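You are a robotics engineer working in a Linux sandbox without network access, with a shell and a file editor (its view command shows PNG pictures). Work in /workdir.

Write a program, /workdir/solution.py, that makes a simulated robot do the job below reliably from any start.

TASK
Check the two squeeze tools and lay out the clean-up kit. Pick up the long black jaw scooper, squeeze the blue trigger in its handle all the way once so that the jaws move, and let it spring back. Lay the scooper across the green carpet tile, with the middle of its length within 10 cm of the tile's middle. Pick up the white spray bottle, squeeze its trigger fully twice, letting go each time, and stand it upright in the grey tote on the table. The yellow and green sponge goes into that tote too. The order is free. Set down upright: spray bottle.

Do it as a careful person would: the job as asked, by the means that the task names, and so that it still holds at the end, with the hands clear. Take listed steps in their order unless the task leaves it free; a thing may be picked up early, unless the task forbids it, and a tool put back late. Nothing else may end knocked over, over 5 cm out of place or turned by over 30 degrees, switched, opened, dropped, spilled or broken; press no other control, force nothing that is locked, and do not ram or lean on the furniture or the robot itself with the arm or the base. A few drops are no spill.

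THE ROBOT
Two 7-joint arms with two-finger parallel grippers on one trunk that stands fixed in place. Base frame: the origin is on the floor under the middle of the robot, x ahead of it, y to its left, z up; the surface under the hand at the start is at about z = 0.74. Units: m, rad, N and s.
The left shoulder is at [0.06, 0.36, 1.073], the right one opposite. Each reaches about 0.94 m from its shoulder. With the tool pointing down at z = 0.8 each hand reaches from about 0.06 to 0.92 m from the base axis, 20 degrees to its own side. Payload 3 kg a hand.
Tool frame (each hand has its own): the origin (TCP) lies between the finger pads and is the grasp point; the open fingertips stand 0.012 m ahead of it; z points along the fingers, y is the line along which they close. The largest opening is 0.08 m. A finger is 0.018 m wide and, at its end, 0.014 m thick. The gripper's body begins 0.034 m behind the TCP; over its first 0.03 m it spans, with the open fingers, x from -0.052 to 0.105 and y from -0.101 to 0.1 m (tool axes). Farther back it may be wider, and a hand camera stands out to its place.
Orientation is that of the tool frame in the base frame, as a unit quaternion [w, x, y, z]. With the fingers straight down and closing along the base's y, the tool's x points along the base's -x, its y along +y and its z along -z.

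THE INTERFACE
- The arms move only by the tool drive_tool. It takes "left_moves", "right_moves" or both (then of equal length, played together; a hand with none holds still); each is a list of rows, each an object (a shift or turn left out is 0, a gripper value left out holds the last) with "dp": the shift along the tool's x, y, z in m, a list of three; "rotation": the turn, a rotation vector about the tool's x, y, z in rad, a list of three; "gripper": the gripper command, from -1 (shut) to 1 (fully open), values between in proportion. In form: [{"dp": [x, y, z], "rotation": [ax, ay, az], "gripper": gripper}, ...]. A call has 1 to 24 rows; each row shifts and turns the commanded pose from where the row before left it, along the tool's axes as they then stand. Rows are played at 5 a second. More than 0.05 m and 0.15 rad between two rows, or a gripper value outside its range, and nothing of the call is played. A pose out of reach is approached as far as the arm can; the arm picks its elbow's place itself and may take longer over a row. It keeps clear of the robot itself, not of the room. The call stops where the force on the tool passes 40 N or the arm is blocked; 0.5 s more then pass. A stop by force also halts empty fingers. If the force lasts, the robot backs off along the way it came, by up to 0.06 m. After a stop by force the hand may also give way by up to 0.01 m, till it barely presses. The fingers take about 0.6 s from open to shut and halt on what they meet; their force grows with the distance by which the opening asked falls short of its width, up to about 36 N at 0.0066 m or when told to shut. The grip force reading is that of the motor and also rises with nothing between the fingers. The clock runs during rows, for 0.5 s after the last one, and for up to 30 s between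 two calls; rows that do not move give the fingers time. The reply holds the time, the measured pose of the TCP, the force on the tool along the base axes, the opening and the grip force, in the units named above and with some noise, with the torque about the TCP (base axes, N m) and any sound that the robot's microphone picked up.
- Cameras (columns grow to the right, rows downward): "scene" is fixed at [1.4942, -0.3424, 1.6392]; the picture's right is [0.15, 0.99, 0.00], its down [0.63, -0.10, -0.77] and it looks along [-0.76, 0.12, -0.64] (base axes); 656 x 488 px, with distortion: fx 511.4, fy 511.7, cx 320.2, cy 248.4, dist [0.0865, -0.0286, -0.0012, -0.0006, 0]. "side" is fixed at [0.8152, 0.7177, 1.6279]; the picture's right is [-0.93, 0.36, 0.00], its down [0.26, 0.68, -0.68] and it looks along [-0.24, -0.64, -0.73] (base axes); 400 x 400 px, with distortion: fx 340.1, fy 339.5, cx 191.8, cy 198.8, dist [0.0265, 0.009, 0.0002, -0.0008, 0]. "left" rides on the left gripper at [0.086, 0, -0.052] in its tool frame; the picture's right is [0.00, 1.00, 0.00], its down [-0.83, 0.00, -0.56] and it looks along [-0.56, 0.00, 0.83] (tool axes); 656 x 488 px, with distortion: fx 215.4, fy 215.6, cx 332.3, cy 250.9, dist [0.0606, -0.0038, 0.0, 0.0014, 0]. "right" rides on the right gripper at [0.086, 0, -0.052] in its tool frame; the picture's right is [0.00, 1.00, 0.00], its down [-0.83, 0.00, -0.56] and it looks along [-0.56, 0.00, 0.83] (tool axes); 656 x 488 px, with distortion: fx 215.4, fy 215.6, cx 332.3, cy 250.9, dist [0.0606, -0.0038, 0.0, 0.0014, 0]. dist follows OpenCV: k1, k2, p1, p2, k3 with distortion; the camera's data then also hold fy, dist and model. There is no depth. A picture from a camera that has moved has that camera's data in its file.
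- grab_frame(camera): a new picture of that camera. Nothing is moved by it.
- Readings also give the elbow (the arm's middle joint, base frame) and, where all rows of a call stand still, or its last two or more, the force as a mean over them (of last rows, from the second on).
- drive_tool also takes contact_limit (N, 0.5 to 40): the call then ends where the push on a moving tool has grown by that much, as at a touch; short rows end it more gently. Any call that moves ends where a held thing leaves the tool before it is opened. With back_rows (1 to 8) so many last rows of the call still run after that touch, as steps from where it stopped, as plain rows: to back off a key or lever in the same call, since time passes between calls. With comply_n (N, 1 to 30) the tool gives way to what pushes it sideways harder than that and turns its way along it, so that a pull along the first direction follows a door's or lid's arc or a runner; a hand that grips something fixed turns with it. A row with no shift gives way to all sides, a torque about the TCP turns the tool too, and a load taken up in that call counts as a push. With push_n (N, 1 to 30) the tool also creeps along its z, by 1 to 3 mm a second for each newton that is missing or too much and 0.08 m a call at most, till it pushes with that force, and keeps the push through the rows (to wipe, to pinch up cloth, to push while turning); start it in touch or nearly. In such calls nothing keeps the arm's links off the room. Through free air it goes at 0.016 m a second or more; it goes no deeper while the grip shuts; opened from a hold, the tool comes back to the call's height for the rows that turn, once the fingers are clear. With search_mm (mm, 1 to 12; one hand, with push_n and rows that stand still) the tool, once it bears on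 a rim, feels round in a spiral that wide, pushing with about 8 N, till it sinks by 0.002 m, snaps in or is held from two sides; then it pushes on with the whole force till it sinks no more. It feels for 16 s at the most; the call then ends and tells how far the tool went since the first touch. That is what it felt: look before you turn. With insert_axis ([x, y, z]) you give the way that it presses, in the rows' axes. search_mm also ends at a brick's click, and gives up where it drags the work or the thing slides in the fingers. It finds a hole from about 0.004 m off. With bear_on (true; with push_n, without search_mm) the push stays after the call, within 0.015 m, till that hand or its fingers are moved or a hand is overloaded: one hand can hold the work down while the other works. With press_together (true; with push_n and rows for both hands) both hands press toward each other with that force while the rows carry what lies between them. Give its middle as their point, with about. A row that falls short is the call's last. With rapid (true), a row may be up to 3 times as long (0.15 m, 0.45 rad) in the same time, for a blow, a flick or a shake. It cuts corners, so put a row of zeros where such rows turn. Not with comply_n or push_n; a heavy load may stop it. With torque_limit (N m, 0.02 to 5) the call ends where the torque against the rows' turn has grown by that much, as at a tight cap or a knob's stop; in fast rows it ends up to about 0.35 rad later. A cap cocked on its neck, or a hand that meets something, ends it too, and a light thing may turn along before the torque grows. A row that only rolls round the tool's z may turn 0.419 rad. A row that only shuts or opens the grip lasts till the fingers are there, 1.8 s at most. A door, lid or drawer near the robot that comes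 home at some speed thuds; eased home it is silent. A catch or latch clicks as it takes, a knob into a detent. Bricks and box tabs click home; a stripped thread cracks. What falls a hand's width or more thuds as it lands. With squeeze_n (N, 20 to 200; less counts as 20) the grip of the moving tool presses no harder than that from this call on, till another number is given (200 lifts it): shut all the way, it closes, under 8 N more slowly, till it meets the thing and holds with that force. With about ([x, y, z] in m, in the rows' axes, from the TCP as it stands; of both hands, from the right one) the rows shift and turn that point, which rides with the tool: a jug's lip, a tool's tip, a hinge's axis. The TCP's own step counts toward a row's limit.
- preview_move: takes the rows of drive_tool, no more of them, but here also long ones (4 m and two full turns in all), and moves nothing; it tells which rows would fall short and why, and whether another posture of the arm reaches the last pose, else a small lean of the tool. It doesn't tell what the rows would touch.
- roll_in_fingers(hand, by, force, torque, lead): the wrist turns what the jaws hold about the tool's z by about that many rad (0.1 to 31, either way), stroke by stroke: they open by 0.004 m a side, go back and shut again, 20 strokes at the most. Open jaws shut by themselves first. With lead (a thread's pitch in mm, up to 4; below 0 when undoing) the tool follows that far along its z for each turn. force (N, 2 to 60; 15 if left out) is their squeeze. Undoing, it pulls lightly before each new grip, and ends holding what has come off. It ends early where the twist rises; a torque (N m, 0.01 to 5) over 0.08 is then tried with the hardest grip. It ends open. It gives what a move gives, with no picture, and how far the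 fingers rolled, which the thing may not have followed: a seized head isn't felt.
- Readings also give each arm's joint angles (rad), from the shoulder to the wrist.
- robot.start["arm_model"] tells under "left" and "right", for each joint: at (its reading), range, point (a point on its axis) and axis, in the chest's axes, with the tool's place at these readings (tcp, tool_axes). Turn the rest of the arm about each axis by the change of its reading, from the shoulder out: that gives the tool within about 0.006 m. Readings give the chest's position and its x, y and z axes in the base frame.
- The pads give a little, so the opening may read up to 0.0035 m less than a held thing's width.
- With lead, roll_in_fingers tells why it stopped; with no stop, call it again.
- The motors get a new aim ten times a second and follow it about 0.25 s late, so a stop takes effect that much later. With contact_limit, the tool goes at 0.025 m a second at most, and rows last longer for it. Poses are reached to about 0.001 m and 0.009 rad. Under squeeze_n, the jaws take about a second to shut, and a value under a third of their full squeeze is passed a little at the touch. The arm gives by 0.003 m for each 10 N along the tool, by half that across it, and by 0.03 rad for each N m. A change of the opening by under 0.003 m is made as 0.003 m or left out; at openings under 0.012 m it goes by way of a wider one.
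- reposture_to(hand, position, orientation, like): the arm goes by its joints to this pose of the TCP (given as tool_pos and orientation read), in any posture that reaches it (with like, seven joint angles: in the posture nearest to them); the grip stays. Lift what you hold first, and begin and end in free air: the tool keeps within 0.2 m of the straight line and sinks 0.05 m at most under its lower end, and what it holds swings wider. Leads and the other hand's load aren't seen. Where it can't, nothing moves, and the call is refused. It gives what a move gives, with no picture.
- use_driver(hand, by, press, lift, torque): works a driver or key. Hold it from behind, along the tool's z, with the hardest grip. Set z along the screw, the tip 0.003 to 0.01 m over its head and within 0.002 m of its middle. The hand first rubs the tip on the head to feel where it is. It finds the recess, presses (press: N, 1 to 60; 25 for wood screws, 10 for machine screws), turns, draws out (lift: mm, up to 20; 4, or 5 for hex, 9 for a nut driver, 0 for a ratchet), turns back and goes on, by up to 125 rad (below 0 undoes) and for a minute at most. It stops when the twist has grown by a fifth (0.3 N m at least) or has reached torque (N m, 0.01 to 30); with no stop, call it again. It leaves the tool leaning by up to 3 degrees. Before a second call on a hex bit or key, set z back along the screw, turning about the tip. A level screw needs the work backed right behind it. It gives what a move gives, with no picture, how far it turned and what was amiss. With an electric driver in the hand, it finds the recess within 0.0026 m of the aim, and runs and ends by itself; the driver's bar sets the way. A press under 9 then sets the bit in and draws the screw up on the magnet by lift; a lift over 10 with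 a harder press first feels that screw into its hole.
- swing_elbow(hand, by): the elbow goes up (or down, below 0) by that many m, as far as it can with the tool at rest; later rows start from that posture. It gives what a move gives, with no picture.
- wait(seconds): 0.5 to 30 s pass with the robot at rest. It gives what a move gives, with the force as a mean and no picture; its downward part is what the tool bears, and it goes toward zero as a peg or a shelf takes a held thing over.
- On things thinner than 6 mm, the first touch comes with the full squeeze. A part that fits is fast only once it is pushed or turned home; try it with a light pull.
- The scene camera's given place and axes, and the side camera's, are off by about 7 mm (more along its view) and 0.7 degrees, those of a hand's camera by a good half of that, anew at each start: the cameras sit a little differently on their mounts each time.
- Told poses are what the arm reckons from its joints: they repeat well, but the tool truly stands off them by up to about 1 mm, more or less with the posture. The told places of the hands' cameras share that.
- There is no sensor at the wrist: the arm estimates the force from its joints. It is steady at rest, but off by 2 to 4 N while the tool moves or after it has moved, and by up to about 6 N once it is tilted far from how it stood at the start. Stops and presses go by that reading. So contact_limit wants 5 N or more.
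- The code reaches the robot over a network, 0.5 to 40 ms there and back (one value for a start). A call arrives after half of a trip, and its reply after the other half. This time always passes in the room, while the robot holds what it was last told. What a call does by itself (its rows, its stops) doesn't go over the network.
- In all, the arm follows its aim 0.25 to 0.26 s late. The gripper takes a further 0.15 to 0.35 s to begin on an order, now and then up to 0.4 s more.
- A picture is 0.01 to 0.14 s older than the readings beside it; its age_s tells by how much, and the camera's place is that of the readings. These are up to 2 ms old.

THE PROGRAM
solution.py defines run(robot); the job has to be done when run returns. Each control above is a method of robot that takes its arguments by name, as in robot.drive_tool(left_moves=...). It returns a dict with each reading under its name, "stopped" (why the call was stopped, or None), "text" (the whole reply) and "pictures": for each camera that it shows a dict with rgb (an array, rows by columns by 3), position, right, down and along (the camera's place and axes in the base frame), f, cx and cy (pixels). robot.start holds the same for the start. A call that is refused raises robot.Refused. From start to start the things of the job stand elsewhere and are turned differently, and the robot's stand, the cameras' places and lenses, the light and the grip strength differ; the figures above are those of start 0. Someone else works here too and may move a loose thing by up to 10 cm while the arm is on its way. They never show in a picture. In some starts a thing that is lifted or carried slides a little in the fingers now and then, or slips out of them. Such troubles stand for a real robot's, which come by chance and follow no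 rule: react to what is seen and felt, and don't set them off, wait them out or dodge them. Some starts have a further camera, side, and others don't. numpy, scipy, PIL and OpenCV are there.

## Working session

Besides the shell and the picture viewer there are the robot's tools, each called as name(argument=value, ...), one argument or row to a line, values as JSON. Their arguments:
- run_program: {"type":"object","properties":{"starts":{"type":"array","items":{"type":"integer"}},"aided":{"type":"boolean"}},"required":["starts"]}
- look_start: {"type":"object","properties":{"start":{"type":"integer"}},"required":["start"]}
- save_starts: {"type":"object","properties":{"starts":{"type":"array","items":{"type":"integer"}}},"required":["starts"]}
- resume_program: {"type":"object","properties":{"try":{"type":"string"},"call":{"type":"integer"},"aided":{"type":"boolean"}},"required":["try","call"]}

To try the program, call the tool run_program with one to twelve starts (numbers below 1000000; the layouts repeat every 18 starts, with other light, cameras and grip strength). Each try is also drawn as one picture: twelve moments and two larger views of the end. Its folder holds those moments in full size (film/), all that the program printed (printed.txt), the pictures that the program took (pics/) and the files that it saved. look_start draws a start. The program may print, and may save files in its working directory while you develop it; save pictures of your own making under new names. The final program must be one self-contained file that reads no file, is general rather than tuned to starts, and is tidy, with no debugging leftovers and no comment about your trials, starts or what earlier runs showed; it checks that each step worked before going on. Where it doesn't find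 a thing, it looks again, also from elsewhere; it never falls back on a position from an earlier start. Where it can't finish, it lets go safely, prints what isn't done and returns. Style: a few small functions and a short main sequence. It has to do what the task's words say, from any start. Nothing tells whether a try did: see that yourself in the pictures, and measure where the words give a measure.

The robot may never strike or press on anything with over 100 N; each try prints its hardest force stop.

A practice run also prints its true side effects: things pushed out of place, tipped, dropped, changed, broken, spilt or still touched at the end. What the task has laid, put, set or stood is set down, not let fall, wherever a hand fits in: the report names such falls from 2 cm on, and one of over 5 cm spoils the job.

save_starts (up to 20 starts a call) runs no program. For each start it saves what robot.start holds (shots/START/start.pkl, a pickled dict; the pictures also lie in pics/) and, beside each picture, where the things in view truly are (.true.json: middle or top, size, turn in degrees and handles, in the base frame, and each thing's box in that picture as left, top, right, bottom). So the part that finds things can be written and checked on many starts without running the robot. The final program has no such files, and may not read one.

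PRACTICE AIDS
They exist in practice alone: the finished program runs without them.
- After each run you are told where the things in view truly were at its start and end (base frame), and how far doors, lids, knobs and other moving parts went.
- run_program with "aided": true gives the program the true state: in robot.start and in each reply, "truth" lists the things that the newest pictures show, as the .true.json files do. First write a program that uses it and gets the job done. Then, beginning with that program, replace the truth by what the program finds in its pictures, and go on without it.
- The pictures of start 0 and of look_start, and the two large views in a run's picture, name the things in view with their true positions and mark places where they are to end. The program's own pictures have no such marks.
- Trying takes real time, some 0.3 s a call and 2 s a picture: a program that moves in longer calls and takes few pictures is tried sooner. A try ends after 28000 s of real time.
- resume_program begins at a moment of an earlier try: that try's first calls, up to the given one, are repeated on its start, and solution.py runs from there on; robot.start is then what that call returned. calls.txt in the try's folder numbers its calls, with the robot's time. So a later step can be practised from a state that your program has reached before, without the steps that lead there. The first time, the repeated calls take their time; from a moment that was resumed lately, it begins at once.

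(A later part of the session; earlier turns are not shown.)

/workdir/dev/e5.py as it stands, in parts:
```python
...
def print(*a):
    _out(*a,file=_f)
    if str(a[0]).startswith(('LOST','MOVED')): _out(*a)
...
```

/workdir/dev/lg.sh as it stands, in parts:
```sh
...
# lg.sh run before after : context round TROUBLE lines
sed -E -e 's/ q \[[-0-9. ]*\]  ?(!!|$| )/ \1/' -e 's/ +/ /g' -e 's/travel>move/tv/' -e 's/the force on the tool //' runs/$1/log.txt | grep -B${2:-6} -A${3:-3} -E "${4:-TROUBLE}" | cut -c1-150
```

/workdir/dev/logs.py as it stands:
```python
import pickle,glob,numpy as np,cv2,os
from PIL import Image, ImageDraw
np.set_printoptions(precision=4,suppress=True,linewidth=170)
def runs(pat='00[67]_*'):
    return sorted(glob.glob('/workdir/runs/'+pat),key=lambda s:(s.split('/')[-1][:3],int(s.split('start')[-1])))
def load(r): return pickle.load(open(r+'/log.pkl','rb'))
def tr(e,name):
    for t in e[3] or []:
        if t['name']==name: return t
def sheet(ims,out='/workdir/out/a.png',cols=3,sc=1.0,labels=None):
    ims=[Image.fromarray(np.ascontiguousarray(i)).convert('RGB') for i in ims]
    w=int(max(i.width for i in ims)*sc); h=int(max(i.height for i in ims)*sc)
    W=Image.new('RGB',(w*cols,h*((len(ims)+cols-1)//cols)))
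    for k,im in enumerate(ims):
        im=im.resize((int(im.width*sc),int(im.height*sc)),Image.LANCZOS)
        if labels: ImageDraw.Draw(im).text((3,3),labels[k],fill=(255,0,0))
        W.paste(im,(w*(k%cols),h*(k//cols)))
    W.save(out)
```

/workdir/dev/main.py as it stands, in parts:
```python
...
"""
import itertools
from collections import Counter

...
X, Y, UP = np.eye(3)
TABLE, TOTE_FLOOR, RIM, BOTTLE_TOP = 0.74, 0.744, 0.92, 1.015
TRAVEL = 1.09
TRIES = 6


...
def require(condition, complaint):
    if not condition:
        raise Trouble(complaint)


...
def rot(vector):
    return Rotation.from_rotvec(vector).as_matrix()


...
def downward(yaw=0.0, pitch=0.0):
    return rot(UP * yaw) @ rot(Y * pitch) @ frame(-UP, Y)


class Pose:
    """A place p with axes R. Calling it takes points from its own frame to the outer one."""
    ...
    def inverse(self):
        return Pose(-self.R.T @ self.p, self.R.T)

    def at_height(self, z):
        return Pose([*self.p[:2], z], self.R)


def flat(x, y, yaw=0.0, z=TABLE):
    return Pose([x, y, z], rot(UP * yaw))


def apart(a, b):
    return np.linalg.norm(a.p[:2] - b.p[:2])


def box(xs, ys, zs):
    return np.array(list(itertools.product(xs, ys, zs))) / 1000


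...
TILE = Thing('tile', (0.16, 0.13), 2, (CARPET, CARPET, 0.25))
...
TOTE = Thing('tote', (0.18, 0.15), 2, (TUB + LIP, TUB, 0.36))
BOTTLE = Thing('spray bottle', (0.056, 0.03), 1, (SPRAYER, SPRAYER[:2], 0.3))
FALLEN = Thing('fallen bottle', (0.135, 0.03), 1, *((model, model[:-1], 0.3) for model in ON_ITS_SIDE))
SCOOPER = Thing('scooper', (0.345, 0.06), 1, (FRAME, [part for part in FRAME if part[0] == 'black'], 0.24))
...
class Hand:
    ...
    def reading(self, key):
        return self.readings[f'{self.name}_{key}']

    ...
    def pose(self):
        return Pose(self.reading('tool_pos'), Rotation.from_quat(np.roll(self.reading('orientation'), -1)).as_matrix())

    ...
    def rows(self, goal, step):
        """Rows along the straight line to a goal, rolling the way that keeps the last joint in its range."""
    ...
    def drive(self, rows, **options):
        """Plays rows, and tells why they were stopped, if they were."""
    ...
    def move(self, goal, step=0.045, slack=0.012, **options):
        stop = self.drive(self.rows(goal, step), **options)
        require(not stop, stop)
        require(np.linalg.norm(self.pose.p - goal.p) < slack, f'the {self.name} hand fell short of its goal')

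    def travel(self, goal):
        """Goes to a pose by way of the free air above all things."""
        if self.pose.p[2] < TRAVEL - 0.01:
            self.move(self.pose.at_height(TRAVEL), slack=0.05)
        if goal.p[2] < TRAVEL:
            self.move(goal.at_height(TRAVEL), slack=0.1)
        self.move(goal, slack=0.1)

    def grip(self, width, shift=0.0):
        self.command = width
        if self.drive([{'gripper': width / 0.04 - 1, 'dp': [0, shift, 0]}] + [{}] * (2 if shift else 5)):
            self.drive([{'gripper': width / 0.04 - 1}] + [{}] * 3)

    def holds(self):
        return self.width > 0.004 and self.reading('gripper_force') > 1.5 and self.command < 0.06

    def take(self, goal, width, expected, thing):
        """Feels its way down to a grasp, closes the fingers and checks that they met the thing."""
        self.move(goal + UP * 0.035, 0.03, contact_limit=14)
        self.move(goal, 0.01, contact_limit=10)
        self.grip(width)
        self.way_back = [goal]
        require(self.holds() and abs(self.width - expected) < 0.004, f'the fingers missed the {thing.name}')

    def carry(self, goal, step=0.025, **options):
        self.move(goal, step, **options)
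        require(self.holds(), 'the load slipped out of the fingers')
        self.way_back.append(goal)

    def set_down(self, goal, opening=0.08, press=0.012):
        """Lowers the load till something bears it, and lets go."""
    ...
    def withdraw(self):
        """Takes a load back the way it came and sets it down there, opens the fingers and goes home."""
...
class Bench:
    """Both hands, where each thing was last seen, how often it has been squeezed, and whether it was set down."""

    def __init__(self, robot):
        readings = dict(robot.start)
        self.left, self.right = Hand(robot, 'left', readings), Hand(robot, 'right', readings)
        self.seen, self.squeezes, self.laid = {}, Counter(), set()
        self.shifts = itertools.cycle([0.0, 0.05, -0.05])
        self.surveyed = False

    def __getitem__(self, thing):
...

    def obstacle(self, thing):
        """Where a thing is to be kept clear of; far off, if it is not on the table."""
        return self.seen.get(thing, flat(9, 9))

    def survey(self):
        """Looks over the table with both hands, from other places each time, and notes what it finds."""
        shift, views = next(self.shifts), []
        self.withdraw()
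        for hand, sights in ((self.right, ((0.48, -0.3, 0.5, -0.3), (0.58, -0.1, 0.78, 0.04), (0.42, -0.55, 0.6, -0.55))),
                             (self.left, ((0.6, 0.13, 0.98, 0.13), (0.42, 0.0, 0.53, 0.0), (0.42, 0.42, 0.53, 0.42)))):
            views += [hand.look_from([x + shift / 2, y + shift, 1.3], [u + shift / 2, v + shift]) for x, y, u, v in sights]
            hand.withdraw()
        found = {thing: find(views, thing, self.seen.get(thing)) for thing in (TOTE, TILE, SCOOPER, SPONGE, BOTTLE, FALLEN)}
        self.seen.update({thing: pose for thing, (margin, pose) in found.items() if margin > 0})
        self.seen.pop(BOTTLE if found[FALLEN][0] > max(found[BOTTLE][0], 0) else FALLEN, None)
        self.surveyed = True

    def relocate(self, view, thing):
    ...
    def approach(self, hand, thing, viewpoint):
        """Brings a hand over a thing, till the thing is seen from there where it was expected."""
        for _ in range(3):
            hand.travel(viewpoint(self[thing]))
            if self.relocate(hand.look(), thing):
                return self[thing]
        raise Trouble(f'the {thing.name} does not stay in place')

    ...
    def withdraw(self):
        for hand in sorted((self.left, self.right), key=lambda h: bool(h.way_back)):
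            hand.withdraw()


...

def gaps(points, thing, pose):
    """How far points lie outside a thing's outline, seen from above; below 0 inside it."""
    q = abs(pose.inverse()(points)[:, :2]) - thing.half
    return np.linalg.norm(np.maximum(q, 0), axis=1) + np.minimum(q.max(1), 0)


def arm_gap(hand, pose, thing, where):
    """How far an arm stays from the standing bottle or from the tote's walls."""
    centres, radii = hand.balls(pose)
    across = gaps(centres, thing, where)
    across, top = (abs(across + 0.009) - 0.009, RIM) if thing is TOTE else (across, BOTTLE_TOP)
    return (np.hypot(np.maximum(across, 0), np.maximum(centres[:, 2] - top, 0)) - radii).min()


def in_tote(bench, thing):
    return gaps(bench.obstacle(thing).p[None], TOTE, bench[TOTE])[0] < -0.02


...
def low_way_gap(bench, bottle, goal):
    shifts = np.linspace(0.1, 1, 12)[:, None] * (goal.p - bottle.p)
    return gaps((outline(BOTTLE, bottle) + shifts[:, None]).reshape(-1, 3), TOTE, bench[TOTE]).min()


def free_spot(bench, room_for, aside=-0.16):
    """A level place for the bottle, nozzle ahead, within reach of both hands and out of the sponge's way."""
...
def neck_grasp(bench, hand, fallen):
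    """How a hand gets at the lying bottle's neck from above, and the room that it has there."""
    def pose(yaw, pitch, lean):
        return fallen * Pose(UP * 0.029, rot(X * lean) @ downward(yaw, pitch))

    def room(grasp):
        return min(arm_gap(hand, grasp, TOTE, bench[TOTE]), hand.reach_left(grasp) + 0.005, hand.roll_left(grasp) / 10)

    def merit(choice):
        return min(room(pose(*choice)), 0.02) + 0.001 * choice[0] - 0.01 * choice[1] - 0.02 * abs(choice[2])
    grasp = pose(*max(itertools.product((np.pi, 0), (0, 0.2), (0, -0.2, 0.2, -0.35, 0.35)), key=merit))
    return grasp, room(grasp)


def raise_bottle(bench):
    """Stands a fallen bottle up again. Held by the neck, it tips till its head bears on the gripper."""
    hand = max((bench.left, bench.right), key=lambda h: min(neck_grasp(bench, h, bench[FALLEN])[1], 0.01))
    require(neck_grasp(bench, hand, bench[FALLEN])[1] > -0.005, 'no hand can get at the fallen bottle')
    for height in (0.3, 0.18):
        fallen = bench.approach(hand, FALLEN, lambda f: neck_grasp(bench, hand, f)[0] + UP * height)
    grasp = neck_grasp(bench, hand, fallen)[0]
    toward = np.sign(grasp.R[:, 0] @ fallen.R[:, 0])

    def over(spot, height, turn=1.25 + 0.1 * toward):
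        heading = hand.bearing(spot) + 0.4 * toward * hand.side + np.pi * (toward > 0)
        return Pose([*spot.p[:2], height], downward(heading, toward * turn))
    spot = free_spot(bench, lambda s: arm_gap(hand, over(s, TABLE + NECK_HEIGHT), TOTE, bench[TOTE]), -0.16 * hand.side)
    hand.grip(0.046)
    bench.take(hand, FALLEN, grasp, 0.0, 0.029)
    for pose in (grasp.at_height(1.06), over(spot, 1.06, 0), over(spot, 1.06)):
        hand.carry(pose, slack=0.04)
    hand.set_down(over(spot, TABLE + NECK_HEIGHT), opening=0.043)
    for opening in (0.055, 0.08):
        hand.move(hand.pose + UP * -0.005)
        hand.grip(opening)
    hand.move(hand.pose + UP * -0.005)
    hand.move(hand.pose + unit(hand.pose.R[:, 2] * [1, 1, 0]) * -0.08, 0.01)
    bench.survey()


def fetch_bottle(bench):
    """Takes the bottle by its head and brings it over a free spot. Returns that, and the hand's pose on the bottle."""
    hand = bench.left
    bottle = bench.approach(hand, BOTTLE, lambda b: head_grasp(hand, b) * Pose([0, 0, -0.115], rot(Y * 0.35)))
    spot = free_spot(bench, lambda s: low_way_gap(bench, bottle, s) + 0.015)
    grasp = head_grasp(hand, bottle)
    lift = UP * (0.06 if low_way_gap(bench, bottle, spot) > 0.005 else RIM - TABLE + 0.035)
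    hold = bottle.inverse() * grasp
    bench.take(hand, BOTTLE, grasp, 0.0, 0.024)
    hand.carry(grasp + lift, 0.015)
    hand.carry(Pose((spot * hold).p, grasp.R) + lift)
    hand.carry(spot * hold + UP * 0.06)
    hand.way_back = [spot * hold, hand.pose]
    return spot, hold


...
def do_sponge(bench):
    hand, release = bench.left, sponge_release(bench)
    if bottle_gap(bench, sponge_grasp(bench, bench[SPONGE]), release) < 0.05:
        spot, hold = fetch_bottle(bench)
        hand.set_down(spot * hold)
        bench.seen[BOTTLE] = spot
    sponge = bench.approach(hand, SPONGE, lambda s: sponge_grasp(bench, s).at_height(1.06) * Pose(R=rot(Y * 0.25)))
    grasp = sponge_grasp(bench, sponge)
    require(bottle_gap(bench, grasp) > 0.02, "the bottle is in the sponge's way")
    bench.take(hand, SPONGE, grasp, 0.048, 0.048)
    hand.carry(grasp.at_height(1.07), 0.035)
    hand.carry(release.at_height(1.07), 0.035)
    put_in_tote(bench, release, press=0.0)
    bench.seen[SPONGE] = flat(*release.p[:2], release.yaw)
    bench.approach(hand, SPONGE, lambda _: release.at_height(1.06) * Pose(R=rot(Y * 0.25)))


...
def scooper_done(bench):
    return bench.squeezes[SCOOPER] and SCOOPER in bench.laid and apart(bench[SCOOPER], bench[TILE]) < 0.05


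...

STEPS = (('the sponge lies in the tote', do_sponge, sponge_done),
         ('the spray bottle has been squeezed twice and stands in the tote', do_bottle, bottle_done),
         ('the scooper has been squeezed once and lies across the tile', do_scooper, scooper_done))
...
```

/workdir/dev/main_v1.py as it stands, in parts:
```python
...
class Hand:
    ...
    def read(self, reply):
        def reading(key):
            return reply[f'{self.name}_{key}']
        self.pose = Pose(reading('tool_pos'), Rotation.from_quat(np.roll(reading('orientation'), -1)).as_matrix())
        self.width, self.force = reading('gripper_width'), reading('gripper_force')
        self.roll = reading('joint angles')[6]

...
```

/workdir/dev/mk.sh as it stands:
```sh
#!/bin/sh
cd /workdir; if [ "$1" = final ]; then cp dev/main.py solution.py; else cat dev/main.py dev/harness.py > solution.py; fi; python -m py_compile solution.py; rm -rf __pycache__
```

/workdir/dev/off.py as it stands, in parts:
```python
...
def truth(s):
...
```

```bash
cd /workdir; cp dev/main.py dev/main_v2.py
python - <<'E'
p='dev/main.py'; s=open(p).read()
def rep(a,b):
    global s
    assert s.count(a)==1,(s.count(a),a); s=s.replace(a,b)
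rep("TRAVEL = 1.09\n","TRAVEL = 1.09\nHOME_POSTURE = [-0.2, -0.5, -0.2, 2.2, -0.1, 1.4, -0.4]\n")
rep("        self.move(goal + UP * 0.035, 0.03, contact_limit=14)\n","        self.move(goal * Pose([0, 0, -0.035]), 0.03, contact_limit=14)\n")
rep("""        require(self.holds(), 'the load slipped out of the fingers')
        self.grip(opening)
""","""        require(self.holds(), 'the load slipped out of the fingers')
        require(self.pose.p[2] < goal.p[2] + 0.015, 'something is in the way of the load')
        self.grip(opening)
""")
rep("""        if self.pose.p[2] < TRAVEL - 0.01:
            self.grip(min(self.width + 0.03, 0.08))
            self.drive(self.rows(self.pose * Pose([0, 0, -0.07]), 0.02))
            self.drive(self.rows(self.pose.at_height(max(TRAVEL, self.pose.p[2])), 0.04))
        if apart(self.pose, self.home) > 0.01 or self.command < 0.08:
            self.grip(0.08)
            self.drive(self.rows(self.home, 0.045))
""","""        if self.pose.p[2] < TRAVEL - 0.01:
            self.open_to(min(self.width + 0.03, 0.08))
            self.drive(self.rows(self.pose * Pose([0, 0, -0.07]), 0.02))
            self.drive(self.rows(self.pose.at_height(max(TRAVEL, self.pose.p[2])), 0.04))
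        self.open_to(0.08)
        if apart(self.pose, self.home) > 0.01:
            self.drive(self.rows(self.home, 0.045))
        if self.pose.p[2] > TRAVEL and abs(np.subtract(self.reading('joint angles'), HOME_POSTURE)).max() > 0.6:
            self.unwind()

    def unwind(self):
        \"\"\"Brings the elbow back to its place at home, from where it wanders in the course of the moves.\"\"\"
        with contextlib.suppress(self.robot.Refused):
            self.readings.update(self.robot.reposture_to(hand=self.name, position=self.home.p.tolist(),
                                                         orientation=[0, 0, 1, 0], like=HOME_POSTURE))
""")
rep("""    def holds(self):""","""    def open_to(self, width):
        if self.command < width or self.width < width - 0.003:
            self.grip(width)

    def holds(self):""")
rep("import itertools\n","import contextlib\nimport itertools\n")
rep("""def gaps(points, thing, pose):
    \"\"\"How far points lie outside a thing's outline, seen from above; below 0 inside it.\"\"\"
    q = abs(pose.inverse()(points)[:, :2]) - thing.half
    return np.linalg.norm(np.maximum(q, 0), axis=1) + np.minimum(q.max(1), 0)
""","""def beyond(excess):
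    \"\"\"The distances of points from a corner's sides, given how far they are beyond each side; below 0 inside.\"\"\"
    return np.linalg.norm(np.maximum(excess, 0), axis=1) + np.minimum(excess.max(1), 0)


def gaps(points, thing, pose):
    \"\"\"How far points lie outside a thing's outline, seen from above.\"\"\"
    return beyond(abs(pose.inverse()(points)[:, :2]) - thing.half)
""")
rep("""    across, top = (abs(across + 0.009) - 0.009, RIM) if thing is TOTE else (across, BOTTLE_TOP)
    return (np.hypot(np.maximum(across, 0), np.maximum(centres[:, 2] - top, 0)) - radii).min()
""","""    if thing is TOTE and gaps(pose.p[None], TOTE, where)[0] < 0:
        across = -across - 0.018
    return (beyond(np.c_[across, centres[:, 2] - (RIM if thing is TOTE else BOTTLE_TOP)]) - radii).min()
""")
rep("""    return gaps(bench.obstacle(thing).p[None], TOTE, bench[TOTE])[0] < -0.02
""","""    return bench.sees(thing, TOTE) and gaps(bench[thing].p[None], TOTE, bench[TOTE])[0] < -0.02
""")
rep("""    def obstacle(self, thing):""","""    def sees(self, *things):
        return all(thing in self.seen for thing in things)

    def obstacle(self, thing):""")
rep("""        return fallen * Pose(UP * 0.029, rot(X * lean) @ downward(yaw, pitch))
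""","""        return fallen * Pose(UP * 0.029, rot(X * lean) @ downward(yaw, pitch)) * Pose([0, 0, -0.008 * abs(lean)])
""")
rep("(0, -0.2, 0.2, -0.35, 0.35)","np.linspace(-0.5, 0.5, 9)")
rep("""    require(neck_grasp(bench, hand, bench[FALLEN])[1] > -0.005, 'no hand can get at the fallen bottle')
    for height in (0.3, 0.18):
        fallen = bench.approach(hand, FALLEN, lambda f: neck_grasp(bench, hand, f)[0] + UP * height)
    grasp = neck_grasp(bench, hand, fallen)[0]
""","""    for distance in (0.3, 0.18):
        require(neck_grasp(bench, hand, bench[FALLEN])[1] > -0.005, 'no hand can get at the fallen bottle')
        bench.approach(hand, FALLEN, lambda f: neck_grasp(bench, hand, f)[0] * Pose([0, 0, -distance]))
    fallen = bench[FALLEN]
    grasp = neck_grasp(bench, hand, fallen)[0]
""")
rep("""    hand = bench.left
    if FALLEN in bench.seen:
        raise_bottle(bench)
    _, hold""","""    hand = bench.left
    _, hold""")
rep("""        bench.seen[BOTTLE] = spot
""","""        bench.seen[BOTTLE] = spot
        hand.withdraw()
""")
rep("""    return bench.squeezes[SCOOPER] and SCOOPER in bench.laid and apart(bench[SCOOPER], bench[TILE]) < 0.05
""","""    centred = bench.sees(SCOOPER, TILE) and apart(bench[SCOOPER], bench[TILE]) < 0.05
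    return bench.squeezes[SCOOPER] and SCOOPER in bench.laid and centred
""")
rep("""def fetch_bottle(bench):""","""def none_fallen(bench):
    return not bench.sees(FALLEN)


def fetch_bottle(bench):""")
i=s.index("STEPS = (")
s=s[:i]+'''STEPS = (('the spray bottle does not lie on its side', raise_bottle, none_fallen),
         ('the sponge lies in the tote', do_sponge, sponge_done),
         ('the spray bottle has been squeezed twice and stands in the tote', do_bottle, bottle_done),
         ('the scooper has been squeezed once and lies across the tile', do_scooper, scooper_done))


def work(bench, tries):
    """Does the steps whose results are not to be seen yet, each a few times at most."""
    bench.survey()
    while due := [step for _, step, done in STEPS if not done(bench) and tries[step] < TRIES]:
        tries[due[0]] += 1
        due[0](bench)
        bench.withdraw()


def run(robot):
    bench, tries = Bench(robot), Counter()
    for _ in range(TRIES * len(STEPS)):
        try:
            work(bench, tries)
            break
        except Trouble as trouble:
            print(f'Trouble: {trouble}')
    bench.withdraw()
    for aim, _, done in STEPS:
        print('Done:' if done(bench) else 'NOT DONE:', aim)
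'''
rep("        self.surveyed = False\n","")
rep("        self.surveyed = True\n","")
rep("how often it has been squeezed, and whether it was set down","how often it has been squeezed, and whether it was set down")
open(p,'w').write(s)
E
cat > dev/t_neck.py <<'E'
from off import *
import types
rng=np.random.default_rng(0); res=Counter(); pts=[]
for s in range(18):
    st=pickle.load(open(f'/workdir/shots/{s}/start.pkl','rb')); b=Bench(types.SimpleNamespace(start=st)); b.seen=truth(s)
    sp=free_spot(b,lambda s_: low_way_gap(b,b[BOTTLE],s_)+.015); row=''
    for k in range(16):
        a=k*np.pi/8
        f=flat(*(sp.p[:2]+.23*np.array([np.cos(a),np.sin(a)])),a)
        o=f(box(np.linspace(-192,78,9),(-40,40),(0,))); g=gaps(o,TOTE,b[TOTE])
        if g.min()<-.012: row+='#'; continue
        r=[neck_grasp(b,h,f) for h in (b.left,b.right)]; k=max((0,1),key=lambda i:min(r[i][1],.01))
        lean=abs(r[k][0].R[2,1])
        c='-' if r[k][1]<-.005 else 'LR'[k] if lean<.1 else 'lr'[k]; row+=c; res[c]+=1
    print(s,sp.p[:2].round(2),b[TOTE].p[:2].round(2),row)
print(res)
E
cd dev; head -20 off.py; python t_neck.py
```

```text
"""offline helpers for harness logs"""
import sys; sys.path.insert(0,'/workdir/dev')
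import main as m, pickle, glob, re, numpy as np, cv2
from main import *
from logs import sheet
from scipy.spatial.transform import Rotation
np.set_printoptions(precision=3,suppress=True,linewidth=200)
def runs(pat): return sorted(glob.glob('/workdir/runs/'+pat),key=lambda s:(s.split('/')[-1][:3],int(s.split('start')[-1])))
class Log:
    def __init__(s,name):
        s.path=name if '/' in name else '/workdir/runs/'+name; s.L=pickle.load(open(s.path+'/log.pkl','rb')); s.start=int(s.path.split('start')[-1])
        s.st=pickle.load(open(f'/workdir/shots/{s.start%18}/start.pkl','rb')); s.hands={}; s.cache={}
    def view(s,i):
        if i in s.cache: return s.cache[i]
        n,cam,pic,truth,pos,q,w,who=s.L[i]
        if cam not in s.hands:
            s.hands[cam]=Hand(None,cam,{}); j=[k for k,e in enumerate(s.L) if e[1]==cam][0]
            if j!=i: s.view(j)
        h=s.hands[cam]; h.readings.update({cam+'_tool_pos':pos,cam+'_orientation':q,cam+'_gripper_width':w})
        class RR:
0 [ 0.42 -0.16] [0.82 0.1 ] r##lLLLLLLLLRRRl
1 [ 0.42 -0.16] [0.75 0.11] L##-LLLLLLLLRRRl
2 [ 0.42 -0.16] [0.85 0.12] rllLLLLLLLLLRRRl
3 [ 0.42 -0.16] [0.85 0.16] LlLlLLLLLLLLRRRl
4 [ 0.42 -0.16] [0.75 0.05] r##-LLLLLLLLRRRR
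5 [ 0.42 -0.18] [0.61 0.12] L-###rLLLLLlRRRR
6 [ 0.42 -0.14] [0.74 0.19] Ll#-LLLLLLLLlRRl
7 [ 0.42 -0.16] [0.83 0.18] LllLLLLLLLLLRRRl
8 [ 0.42 -0.12] [0.74 0.19] L##-LLLLLLLLllRL
9 [ 0.42 -0.16] [0.72 0.09] -###lLLLLLLLRRRR
10 [ 0.42 -0.16] [0.76 0.12] L-##LLLLLLLLRRRl
11 [ 0.42 -0.22] [0.82 0.14] llllLLLLLLLlRRRR
12 [ 0.42 -0.16] [0.7  0.15] L-##lLLLLLLLRRRl
13 [ 0.42 -0.16] [0.67 0.13] L###lLLLLLLLRRRl
14 [ 0.42 -0.16] [0.82 0.12] L-#lLLLLLLLLRRRl
15 [ 0.42 -0.16] [0.73 0.17] L-#-LLLLLLLLRRRl
16 [ 0.42 -0.22] [0.74 0.1 ] lr##LLLLLLLlRRRR
17 [ 0.42 -0.16] [0.7  0.14] L###LLLLLLLLRRRl
Counter({'L': 152, 'R': 56, 'l': 35, '-': 11, 'r': 5})
```

```bash
cd /workdir; dev/mk.sh; sed -n 47,52p runs/017_start30/calls.txt | cut -c1-150; python -m pyflakes dev/main.py 2>/dev/null
```

```text
47 102.1 s drive_tool
48 102.1 s grab_frame
49 102.9 s drive_tool
50 104.6 s drive_tool
51 105.9 s drive_tool
52 106.8 s drive_tool
```

resume_program(
  try="017_start30",
  call=50,
)

```text
start 30: the program ran to its end; ended at 614 s after 248 calls; force stops 0; side effects: none; picture: runs/018_start30/film.png
truly, at the start (base frame, m): sponge middle [0.512, 0.462, 0.756]; grey tote middle [0.703, 0.151, 0.83], turned 176.0 degrees; jaw scooper middle [0.685, -0.393, 0.782], turned 2.0 degrees; scooper trigger middle [0.686, -0.414, 0.784], slid to -0.0 (shut 0.0, open 0.034); carpet tile middle [0.52, -0.4, 0.742], turned -90.0 degrees; spray bottle middle [0.46, -0.107, 0.875], turned 125.0 degrees; spray bottle trigger middle [0.481, -0.137, 0.965], turned to -0.0 degrees (shut 0.0, open 20.0); rack box top [0.703, 0.151, 0.744], turned 176.0 degrees
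truly, at the end (base frame, m): sponge middle [0.708, 0.107, 0.76]; grey tote middle [0.703, 0.151, 0.83], turned 176.0 degrees; jaw scooper middle [0.523, -0.36, 0.782], turned 0.0 degrees; scooper trigger middle [0.524, -0.38, 0.784], slid to -0.0 (shut 0.0, open 0.034); carpet tile middle [0.52, -0.4, 0.742], turned -90.0 degrees; spray bottle middle [0.646, 0.222, 0.879], turned 175.0 degrees; spray bottle trigger middle [0.682, 0.219, 0.969], turned to -0.0 degrees (shut 0.0, open 20.0); rack box top [0.703, 0.151, 0.744], turned 176.0 degrees; bottle cap middle [0.628, 0.73, 0.955], turned -82.0 degrees; front scooper jaw middle [0.525, -0.707, 0.864], turned to -0.0 degrees (shut 0.0, open 42.0); crumpled paper towel middle [0.458, 0.674, 0.787], its own corners [[0.404, 0.733, 0.741], [0.434, 0.608, 0.74], [0.551, 0.64, 0.766], [0.507, 0.743, 0.759]], 29% lying open
truly, parts that move: scooper trigger slides from 0 (shut) to 34 (open) mm: -0 at the start, -0 to 34 on the way, -0 at the end; spray bottle trigger turns from 0 (shut) to 20 (open) degrees: -0 at the start, -0 to 20 on the way, -0 at the end; kitchen scale tare button slides from 0 (shut) to 2 (open) mm: -0 at the start, -0 to -0 on the way, -0 at the end; front scooper jaw turns from 0 (shut) to 42 (open) degrees: -0 at the start, -0 to 42 on the way, -0 at the end; back scooper jaw turns from 0 (shut) to 42 (open) degrees: -0 at the start, -0 to 42 on the way, -0 at the end
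Trouble: something is in the way of the load
Trouble: something is in the way of the load
Done: the spray bottle does not lie on its side
Done: the sponge lies in the tote
Done: the spray bottle has been squeezed twice and stands in the tote
Done: the scooper has been squeezed once and lies across the tile
```

```bash
cd /workdir; grep -vE 'survey|find (tote|tile|sponge|scooper)' runs/018_start30/log.txt | sed -E 's/ +/ /g; s/travel>move/tv/; s/the force on the tool //' | cut -c1-140 | head -90; grep -E 'unwind' runs/018_start30/log.txt | cut -c1-150
```

```text
 126.7 fit xyz d [ 0.584 3.035 -4.127] rot [0. 0. 0.] q0.56
 136.5 fit xyz d [-3.773 2.763 4.085] rot [0. 0. 0.] q0.50
 142.3 find spray bottle [ 0.417 -0.349] 92 margin -0.02 q 0.28 other 0.16
 142.3 find fallen bottle [0.438 0.072] 100 margin 0.23 q 0.53 other 0.14
 151.5 #24 r work>raise_bottle>approach>tv [0.287 0.107 1.091] w0.0799 g0 F [1 1 0] q [ 0.3 -0.2 1. 2.2 -0.4 1. -0.2] 
 152.6 #25 r work>raise_bottle>approach>tv [0.287 0.107 1.03 ] w0.0799 g0 F [ 1 0 -1] q [ 0.2 -0.1 1. 2.3 -0.6 0.9 -0.1] 
 152.6 #26 pic 6 right work>raise_bottle>approach>look
 152.6 find fallen bottle [0.437 0.07 ] 100 moved 0.003 margin 0.36 q 0.57 other 0.09
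 153.9 #27 r work>raise_bottle>approach>tv [0.287 0.107 1.09 ] w0.0799 g0 F [-1 1 -3] q [ 0.3 -0.2 1. 2.2 -0.4 1. -0.2] 
 154.8 #28 r work>raise_bottle>approach>tv [0.346 0.091 1.09 ] w0.0799 g0 F [-1 0 0] q [ 0.2 -0.2 0.9 2.2 -0.5 1. -0.3] 
 156.3 #29 r work>raise_bottle>approach>tv [0.345 0.091 0.926] w0.0799 g0 F [-1 0 -1] q [ 0.3 0.3 0.9 2.3 -1. 0.9 0.2] 
 156.3 #30 pic 7 right work>raise_bottle>approach>look
 156.3 find fallen bottle [0.436 0.07 ] 100 moved 0.001 margin 0.24 q 0.44 other 0.11
 158.9 #31 r work>raise_bottle>grip [0.345 0.09 0.926] w0.0461 g0 F [0 0 1] q [ 0.3 0.2 0.9 2.3 -1. 0.9 0.2] 
 165.2 #32 r work>raise_bottle>take>take>move [0.417 0.074 0.803] w0.0461 g0 F [-1 0 -1] q [ 0.3 0.6 0.6 2.1 -1.4 0.8 0.4] 
 167.1 #33 r work>raise_bottle>take>take>move [0.433 0.071 0.772] w0.0461 g0 F [ 2 1 -2] q [ 0.3 0.7 0.6 2.1 -1.5 0.8 0.4] 
 169.2 #34 r work>raise_bottle>take>take>grip [0.433 0.071 0.773] w0.0302 g21 F [1 0 0] q [ 0.3 0.7 0.6 2.1 -1.5 0.8 0.4] 
 172.4 #35 r work>raise_bottle>carry>move [0.434 0.071 1.06 ] w0.0302 g20 F [-2 1 -8] q [ 0.1 0. 0.9 2.2 -0.7 0.9 -0.3] 
 174.2 #36 r work>raise_bottle>carry>move [0.39 0.16 1.059] w0.0302 g21 F [-1 -1 -6] q [ 0.1 0.3 1. 1.8 -0.3 1.1 -0.2] 
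 176.7 #37 r work>raise_bottle>carry>move [0.39 0.159 1.06 ] w0.0302 g21 F [-1 1 -7] q [-0.4 0.8 1.6 2.4 0.4 -0.4 -1.3] 
 181.3 #38 r work>raise_bottle>set_down>carry>move [0.389 0.161 0.964] w0.0302 g21 F [ 2 0 -7] q [-0.3 1.1 1.3 2.4 0.1 -0.6 -1.2] 
 182.0 #39 r work>raise_bottle>set_down [0.389 0.161 0.963] w0.0302 g21 F [ 0 -1 -8] q [-0.3 1.1 1.3 2.4 0.1 -0.6 -1.2] 
 182.0 TROUBLE something is in the way of the load
 233.6 find spray bottle [ 0.427 -0.329] 92 margin -0.00 q 0.30 other 0.17
 233.6 find fallen bottle [0.441 0.07 ] 104 margin 0.21 q 0.51 other 0.13
 243.3 #66 r work>raise_bottle>approach>tv [0.286 0.093 1.089] w0.0799 g0 F [-1 0 0] q [ 0.3 -0.3 0.9 2.3 -0.4 0.9 -0.4] 
 244.2 #67 r work>raise_bottle>approach>tv [0.287 0.094 1.03 ] w0.0799 g0 F [ 0 -1 -2] q [ 0.2 -0.2 1. 2.4 -0.5 0.8 -0.2] 
 244.2 #68 pic 14 right work>raise_bottle>approach>look
 244.2 find fallen bottle [0.438 0.069] 104 moved 0.003 margin 0.35 q 0.55 other 0.14
 245.6 #69 r work>raise_bottle>approach>tv [0.288 0.095 1.09 ] w0.0799 g0 F [-1 2 0] q [ 0.3 -0.3 0.9 2.3 -0.3 0.9 -0.4] 
 247.3 #70 r work>raise_bottle>approach>tv [0.344 0.083 1.089] w0.0799 g0 F [ 0 0 -1] q [ 0.2 -0.2 0.9 2.3 -0.4 0.9 -0.4] 
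 248.8 #71 r work>raise_bottle>approach>tv [0.345 0.083 0.927] w0.0799 g0 F [0 0 0] q [ 0.2 0.2 0.9 2.3 -1.1 0.8 0.1] 
 248.8 #72 pic 15 right work>raise_bottle>approach>look
 248.8 find fallen bottle [0.437 0.069] 104 moved 0.000 margin 0.25 q 0.45 other 0.11
 251.3 #73 r work>raise_bottle>grip [0.345 0.083 0.927] w0.0461 g0 F [-2 1 0] q [ 0.2 0.2 0.9 2.3 -1.1 0.8 0.1] 
 257.6 #74 r work>raise_bottle>take>take>move [0.418 0.072 0.803] w0.0461 g0 F [-1 0 0] q [ 0.3 0.6 0.7 2.2 -1.5 0.8 0.3] 
 259.6 #75 r work>raise_bottle>take>take>move [0.436 0.07 0.772] w0.0461 g0 F [0 0 0] q [ 0.3 0.7 0.6 2.1 -1.6 0.8 0.4] 
 261.7 #76 r work>raise_bottle>take>take>grip [0.436 0.069 0.772] w0.0302 g21 F [ 0 0 -2] q [ 0.3 0.7 0.6 2.1 -1.6 0.8 0.4] 
 264.7 #77 r work>raise_bottle>carry>move [0.437 0.07 1.06 ] w0.0302 g21 F [-1 0 -8] q [-0. -0. 1. 2.2 -0.6 0.8 -0.4] 
 266.6 #78 r work>raise_bottle>carry>move [0.389 0.159 1.056] w0.0302 g21 F [-1 -2 -8] q [ 0.1 0.4 1. 1.8 -0.4 1.2 -0.2] 
 269.6 #79 r work>raise_bottle>carry>move [0.389 0.16 1.06 ] w0.0302 g21 F [ 1 2 -7] q [-0.4 0.7 1.4 2.5 -0. -0.4 -0.8] 
 274.1 #80 r work>raise_bottle>set_down>carry>move [0.391 0.161 0.963] w0.0302 g21 F [ -2 1 -11] q [-0.2 1. 1.2 2.4 -0. -0.6 -1. ] 
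 274.8 #81 r work>raise_bottle>set_down [0.39 0.16 0.961] w0.0302 g21 F [-1 1 -8] q [-0.2 1. 1.2 2.4 -0.1 -0.6 -1. ] 
 274.8 TROUBLE something is in the way of the load
 331.1 find spray bottle [ 0.404 -0.379] 90 margin -0.07 q 0.23 other 0.09
 331.1 find fallen bottle [0.442 0.069] 107 margin 0.21 q 0.51 other 0.13
 341.9 #108 r work>raise_bottle>approach>tv [0.287 0.084 1.088] w0.0799 g0 F [0 1 0] q [ 0. -0.5 1.1 2.4 -0.1 0.9 -0.6] 
 342.9 #109 r work>raise_bottle>approach>tv [0.289 0.085 1.031] w0.0799 g0 F [0 1 1] q [-0.1 -0.5 1.3 2.4 -0.1 0.7 -0.5] 
 342.9 #110 pic 22 right work>raise_bottle>approach>look
 342.9 find fallen bottle [0.441 0.067] 107 moved 0.003 margin 0.34 q 0.54 other 0.13
 344.2 #111 r work>raise_bottle>approach>tv [0.289 0.085 1.089] w0.0799 g0 F [-2 0 -1] q [ 0.1 -0.5 1.1 2.3 -0.1 0.9 -0.6] 
 345.9 #112 r work>raise_bottle>approach>tv [0.346 0.077 1.09 ] w0.0799 g0 F [-1 1 0] q [-0.1 -0.4 1.1 2.3 -0.1 0.8 -0.7] 
 347.2 #113 r work>raise_bottle>approach>tv [0.348 0.076 0.927] w0.0799 g0 F [1 0 0] q [-0.7 -0.4 1.8 2.4 -0.3 0.4 -0.4] 
 347.2 #114 pic 23 right work>raise_bottle>approach>look
 347.2 find fallen bottle [0.441 0.067] 107 moved 0.000 margin 0.21 q 0.42 other 0.11
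 350.5 #115 r work>raise_bottle>grip [0.349 0.077 0.928] w0.0461 g0 F [ 0 -1 0] q [-0.7 -0.4 1.8 2.4 -0.3 0.4 -0.4] 
 356.9 #116 r work>raise_bottle>take>take>move [0.42 0.07 0.802] w0.0461 g0 F [-1 0 0] q [-1.3 -0.7 2.3 2.3 -0.1 0.1 -0.5] 
 358.8 #117 r work>raise_bottle>take>take>move [0.439 0.067 0.772] w0.0461 g0 F [-2 -1 0] q [-1.4 -0.8 2.4 2.3 -0.1 0.1 -0.5] 
 360.9 #118 r work>raise_bottle>take>take>grip [0.439 0.067 0.772] w0.0304 g21 F [-1 0 0] q [-1.5 -0.8 2.4 2.3 -0.1 0.1 -0.5] 
 363.9 #119 r work>raise_bottle>carry>move [0.438 0.069 1.059] w0.0302 g20 F [ -1 0 -11] q [-0.5 -0.2 1.4 2.2 -0.5 0.7 -0.6] 
 365.8 #120 r work>raise_bottle>carry>move [0.39 0.16 1.058] w0.0302 g21 F [-2 -2 -8] q [-1.2 -0.4 2.1 1.8 0.3 1.1 -0.6] 
 368.3 #121 r work>raise_bottle>carry>move [0.39 0.16 1.062] w0.0302 g21 F [ 0 -1 -6] q [-1.2 -0.1 2.2 2.2 2.1 0.5 -2.3] 
 372.8 #122 r work>raise_bottle>set_down>carry>move [0.391 0.161 0.961] w0.0302 g21 F [ 0 -1 -7] q [-1.3 -0.3 2.3 2.3 2.4 0.8 -2.4] 
 375.0 #123 r work>raise_bottle>set_down [0.389 0.161 0.933] w0.0302 g21 F [ 1 0 -5] q [-1.3 -0.4 2.3 2.3 2.4 0.8 -2.5] !! changed by as muc
 376.0 #124 r work>raise_bottle>set_down [0.389 0.16 0.933] w0.0302 g20 F [-1 0 -3] q [-1.3 -0.4 2.3 2.3 2.4 0.8 -2.5] !! changed by as much
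 378.5 #125 r work>raise_bottle>set_down>grip [0.39 0.16 0.933] w0.0434 g0 F [-1 -1 1] q [-1.3 -0.4 2.3 2.3 2.4 0.8 -2.5] 
 379.3 #126 r work>raise_bottle>move [0.389 0.16 0.929] w0.0434 g0 F [-1 -1 1] q [-1.3 -0.4 2.3 2.3 2.4 0.8 -2.5] 
 381.4 #127 r work>raise_bottle>grip [0.389 0.16 0.928] w0.0553 g0 F [ 1 -1 1] q [-1.3 -0.4 2.3 2.3 2.4 0.8 -2.4] 
 382.2 #128 r work>raise_bottle>move [0.389 0.16 0.923] w0.0553 g0 F [ 1 -1 -1] q [-1.3 -0.4 2.3 2.3 2.4 0.8 -2.5] 
 384.3 #129 r work>raise_bottle>grip [0.389 0.16 0.923] w0.0799 g0 F [ 1 -1 -1] q [-1.3 -0.4 2.3 2.3 2.4 0.8 -2.5] 
 385.0 #130 r work>raise_bottle>move [0.389 0.16 0.918] w0.0799 g0 F [-1 -1 0] q [-1.3 -0.5 2.3 2.3 2.4 0.9 -2.5] 
 387.3 #131 r work>raise_bottle>move [0.376 0.082 0.918] w0.0799 g0 F [-1 0 1] q [-1.3 -0.3 2.2 2.5 2.4 0.9 -2.6] 
 422.5 find spray bottle [0.385 0.175] -168 margin 0.19 q 0.49 other 0.27
 422.5 find fallen bottle [0.705 0.113] 99 margin -0.14 q 0.16 other 0.14
 436.3 #150 l work>do_bottle>fetch_bottle>approach>tv [0.385 0.175 1.108] w0.0799 g0 F [-2 0 0] q [ 0.8 -0.7 -0.1 2.7 -0.4 1. -2.1] 
 436.3 #151 pic 30 left work>do_bottle>fetch_bottle>approach>look
 436.3 find spray bottle [0.387 0.172] -166 moved 0.003 margin 0.27 q 0.47 other 0.15
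 440.2 #152 l work>do_bottle>fetch_bottle>take>take>move [0.387 0.173 1.029] w0.0799 g0 F [-1 -1 -1] q [ 0.9 -0.5 -0.3 2.7 -0.2 1. -2.2] 
 442.1 #153 l work>do_bottle>fetch_bottle>take>take>move [0.387 0.172 0.994] w0.0799 g0 F [0 0 0] q [ 0.9 -0.4 -0.3 2.7 -0.2 0.8 -2.2] 
 444.6 #154 l work>do_bottle>fetch_bottle>take>take>grip [0.387 0.172 0.994] w0.0239 g21 F [0 0 1] q [ 0.9 -0.4 -0.3 2.7 -0.2 0.9 -2.2] 
 446.0 #155 l work>do_bottle>fetch_bottle>carry>move [0.387 0.172 1.054] w0.0239 g21 F [-1 0 -9] q [ 0.9 -0.5 -0.3 2.6 -0.2 1. -2.2] 
 449.5 #156 l work>do_bottle>fetch_bottle>carry>move [ 0.421 -0.16 1.054] w0.0239 g21 F [-1 0 -8] q [ 1.1 0.3 -0.2 1.8 0. 1.1 -2. ] 
 450.4 #157 l work>do_bottle>fetch_bottle>carry>move [ 0.42 -0.16 1.053] w0.0239 g21 F [-1 -1 -9] q [ 1.1 0.3 -0.1 1.8 0. 1.1 -2.2] 
 455.1 #158 r work>do_bottle>check_bottle>tv [ 0.436 -0.38 1.094] w0.0799 g0 F [-2 0 1] q [ 0.2 -0.5 -0.6 2.5 0.5 1.3 -2. ] 
 456.9 #159 r work>do_bottle>check_bottle>inspect_bottle>move [ 0.437 -0.28 1.014] w0.0799 g0 F [-1 0 2] q [ 0.5 0.1 -0.8 2.6 1.3 1.8 -2.7] 
 456.9 #160 pic 31 right work>do_bottle>check_bottle>inspect_bottle>look
 456.9 fit xzY d [ 1.132 -0. 0.957] rot [0. 0.5 0. ] q0.29
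 459.3 #161 r work>do_bottle>check_bottle>move [ 0.433 -0.16 1.014] w0.0799 g0 F [ 0 -2 1] q [ 0.6 -0. -0.6 2.7 1.5 1.6 -2.7] 
 461.4 #162 r work>do_bottle>check_bottle>squeeze>grip [ 0.434 -0.159 1.014] w0.0641 g0 F [-2 -2 1] q [ 0.6 -0. -0.6 2.7 1.5 1.6 -2.7] 
 462.5 #163 r work>do_bottle>check_bottle>squeeze>grip [ 0.431 -0.16 1.014] w0.0623 g6 F [ 4 -1 1] q [ 0.6 -0. -0.6 2.7 1.5 1.6 -2.7] 
 117.2 #6 l work>survey>withdraw>withdraw>unwind [0.42 0.55 1.2 ] w0.0799 g0 F [-1 -1  1] q [-0.2 -0.5 -0.2  2.2 -0.1  1.4 -0.4]  
 400.1 #135 r ork>raise_bottle>survey>withdraw>withdraw>unwind [ 0.42 -0.55  1.2 ] w0.0799 g0 F [-1  0  1] q [-0.2 -0.5 -0.2  2.2 -0.1  1.4 -0.4]  
```

View /workdir/runs/018_start30/film.png

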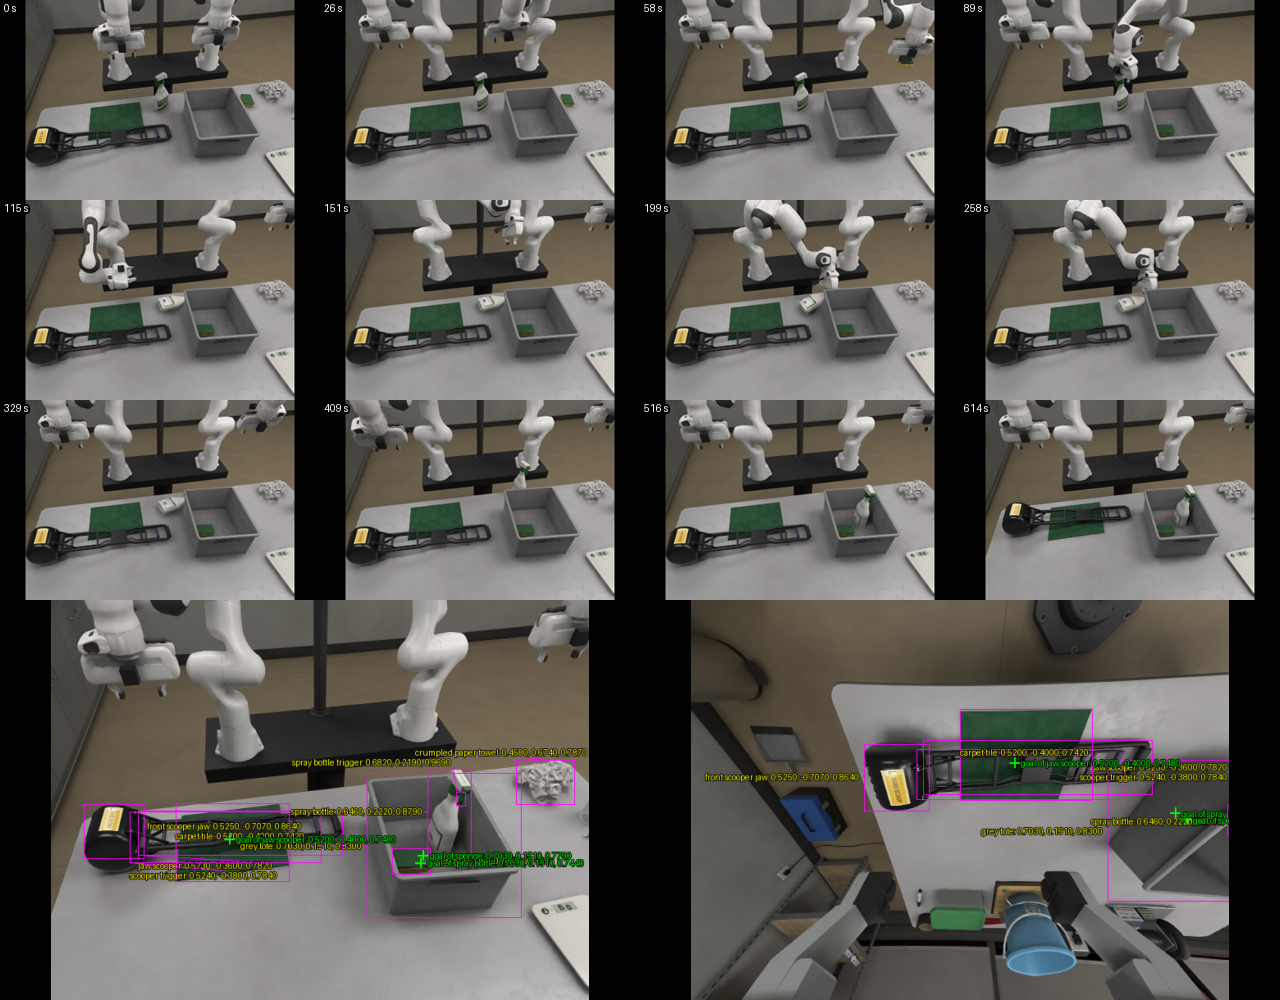

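```bash
cd /workdir; grep -HE 'raise_bottle>(carry>carry>move|carry>move|set_down>grip|take>take>grip)' runs/01[2-6]_*/log.txt | sed -E 's/ +/ /g; s/runs.//; s/.log.txt: [0-9.]+//; s/do_bottle>raise_bottle>//; s/w0.* q / /' | cut -c1-130; for r in runs/012_* runs/016_*; do echo $r $(grep -m1 -A12 INJECT $r/log.txt | grep -m1 -oE '#[0-9]+' ) $(grep -E 'find fallen' $r/log.txt | awk '$0 ~ /margin 0/' | head -1 | sed -E 's/ +/ /g' | cut -c1-80); done
```

```text
012_start1 #83 l take>take>grip [0.264 0.025 0.768]  [-1. -0.6 2.3 2.6 1.2 0.4 0.3] 
012_start1 #84 l carry>carry>move [0.264 0.025 1.06 ]  [ 0. -0.8 0.9 2.5 0.6 1.2 0.6] 
012_start1 #85 l carry>carry>move [ 0.394 -0.128 1.063]  [ 0.1 0.2 0.9 1.9 -0.2 1.1 -2. ] 
012_start1 #86 l carry>carry>move [ 0.421 -0.16 1.063]  [ 0.1 0.4 0.9 1.7 -0.4 1.2 -2.6] 
012_start1 #87 l carry>carry>move [ 0.419 -0.161 1.06 ]  [ 0.3 0.1 0.8 2.2 -2.5 0.6 -0.5] 
012_start1 #91 l set_down>grip [ 0.42 -0.161 0.929]  [ 0.4 0.4 0.6 2.3 -2.7 1. -0.5] 
016_start7 #90 l take>take>grip [0.529 0.053 0.769]  [ 0.7 0.6 -0.1 2.3 -0. -0.1 1.7] 
016_start7 #91 l carry>carry>move [0.529 0.053 1.06 ]  [ 0.7 -0.1 -0.1 2.3 -0.1 0.6 1.7] 
016_start7 #92 l carry>carry>move [ 0.419 -0.16 1.066]  [ 0.8 0.2 0.1 1.8 -0. 1.1 0.3] 
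016_start7 #93 l carry>carry>move [ 0.42 -0.16 1.06]  [ 2.4 1.1 -1.5 2.1 2.3 0.3 -1.2] 
016_start7 #97 l set_down>grip [ 0.42 -0.161 0.931]  [ 2.4 1.3 -1.3 2.1 2.8 0.3 -1.4] 
016_start7 #171 l take>take>grip [0.235 0.031 0.769]  [ 2.8 1.4 -1.3 2.6 1.8 1.3 0.4] 
016_start7 #172 l carry>carry>move [0.235 0.032 1.061]  [ 2.8 1.4 -2.1 2.5 1.1 1.8 0.4] 
016_start7 #173 l carry>carry>move [ 0.383 -0.123 1.062]  [ 2.3 0.6 -1.5 1.9 0.6 1.2 -2.4] 
016_start7 #174 l carry>carry>move [ 0.42 -0.16 1.063]  [ 2. 0.5 -1.2 1.7 0.5 1.2 -3.2] 
016_start7 #175 l carry>carry>move [ 0.421 -0.161 1.06 ]  [ 1.3 0.1 -0.3 2.2 -2.5 0.6 -0.4] 
016_start7 #179 l set_down>grip [ 0.42 -0.161 0.937]  [ 1.4 0.3 -0.3 2.2 -2.6 0.8 -0.2] 
016_start8 #85 l take>take>grip [ 0.342 -0.355 0.768]  [-1.6 -1.3 2.5 1. 0.7 1.1 1.1] 
016_start8 #86 l carry>carry>move [ 0.341 -0.355 1.06 ]  [-1.6 -0.9 2.4 0.8 0.6 1.5 1.2] 
016_start8 #87 l carry>carry>move [ 0.406 -0.161 1.061]  [-1.5 -0.3 2.4 1.8 0.2 1.1 -2.2] 
016_start8 #88 l carry>carry>move [ 0.42 -0.121 1.062]  [-1.5 -0.2 2.4 1.9 0.1 1.1 -2.9] 
016_start8 #89 l carry>carry>move [ 0.42 -0.12 1.06]  [-1.4 0. 2.3 2.3 -2.5 0.6 -0.5] 
016_start8 #93 l set_down>grip [ 0.42 -0.121 0.931]  [-1.4 -0.4 2.4 2.3 -2.6 0.8 -0. ] 
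runs/012_start0 #55 132.0 find fallen bottle [ 0.872 -0.21 ] -22 margin 0.05 q 0.35 other 0.21
runs/012_start1 #55 133.5 find fallen bottle [0.261 0.025] -174 margin 0.16 q 0.46 other 0.13
runs/012_start2 #55
runs/012_start4 #55
runs/016_start0 #55 133.1 find fallen bottle [ 0.643 -0.297] -19 margin 0.19 q 0.49 other 0.16
runs/016_start1 #55 131.6 find fallen bottle [0.3 0.115] 139 margin 0.15 q 0.45 other 0.16
runs/016_start5 #55
runs/016_start7 #141 139.7 find fallen bottle [0.526 0.055] 62 margin 0.24 q 0.54 other 0.15
runs/016_start8 #55 131.4 find fallen bottle [ 0.344 -0.35 ] -168 margin 0.22 q 0.52 other 0.18
runs/016_start9 #55
```

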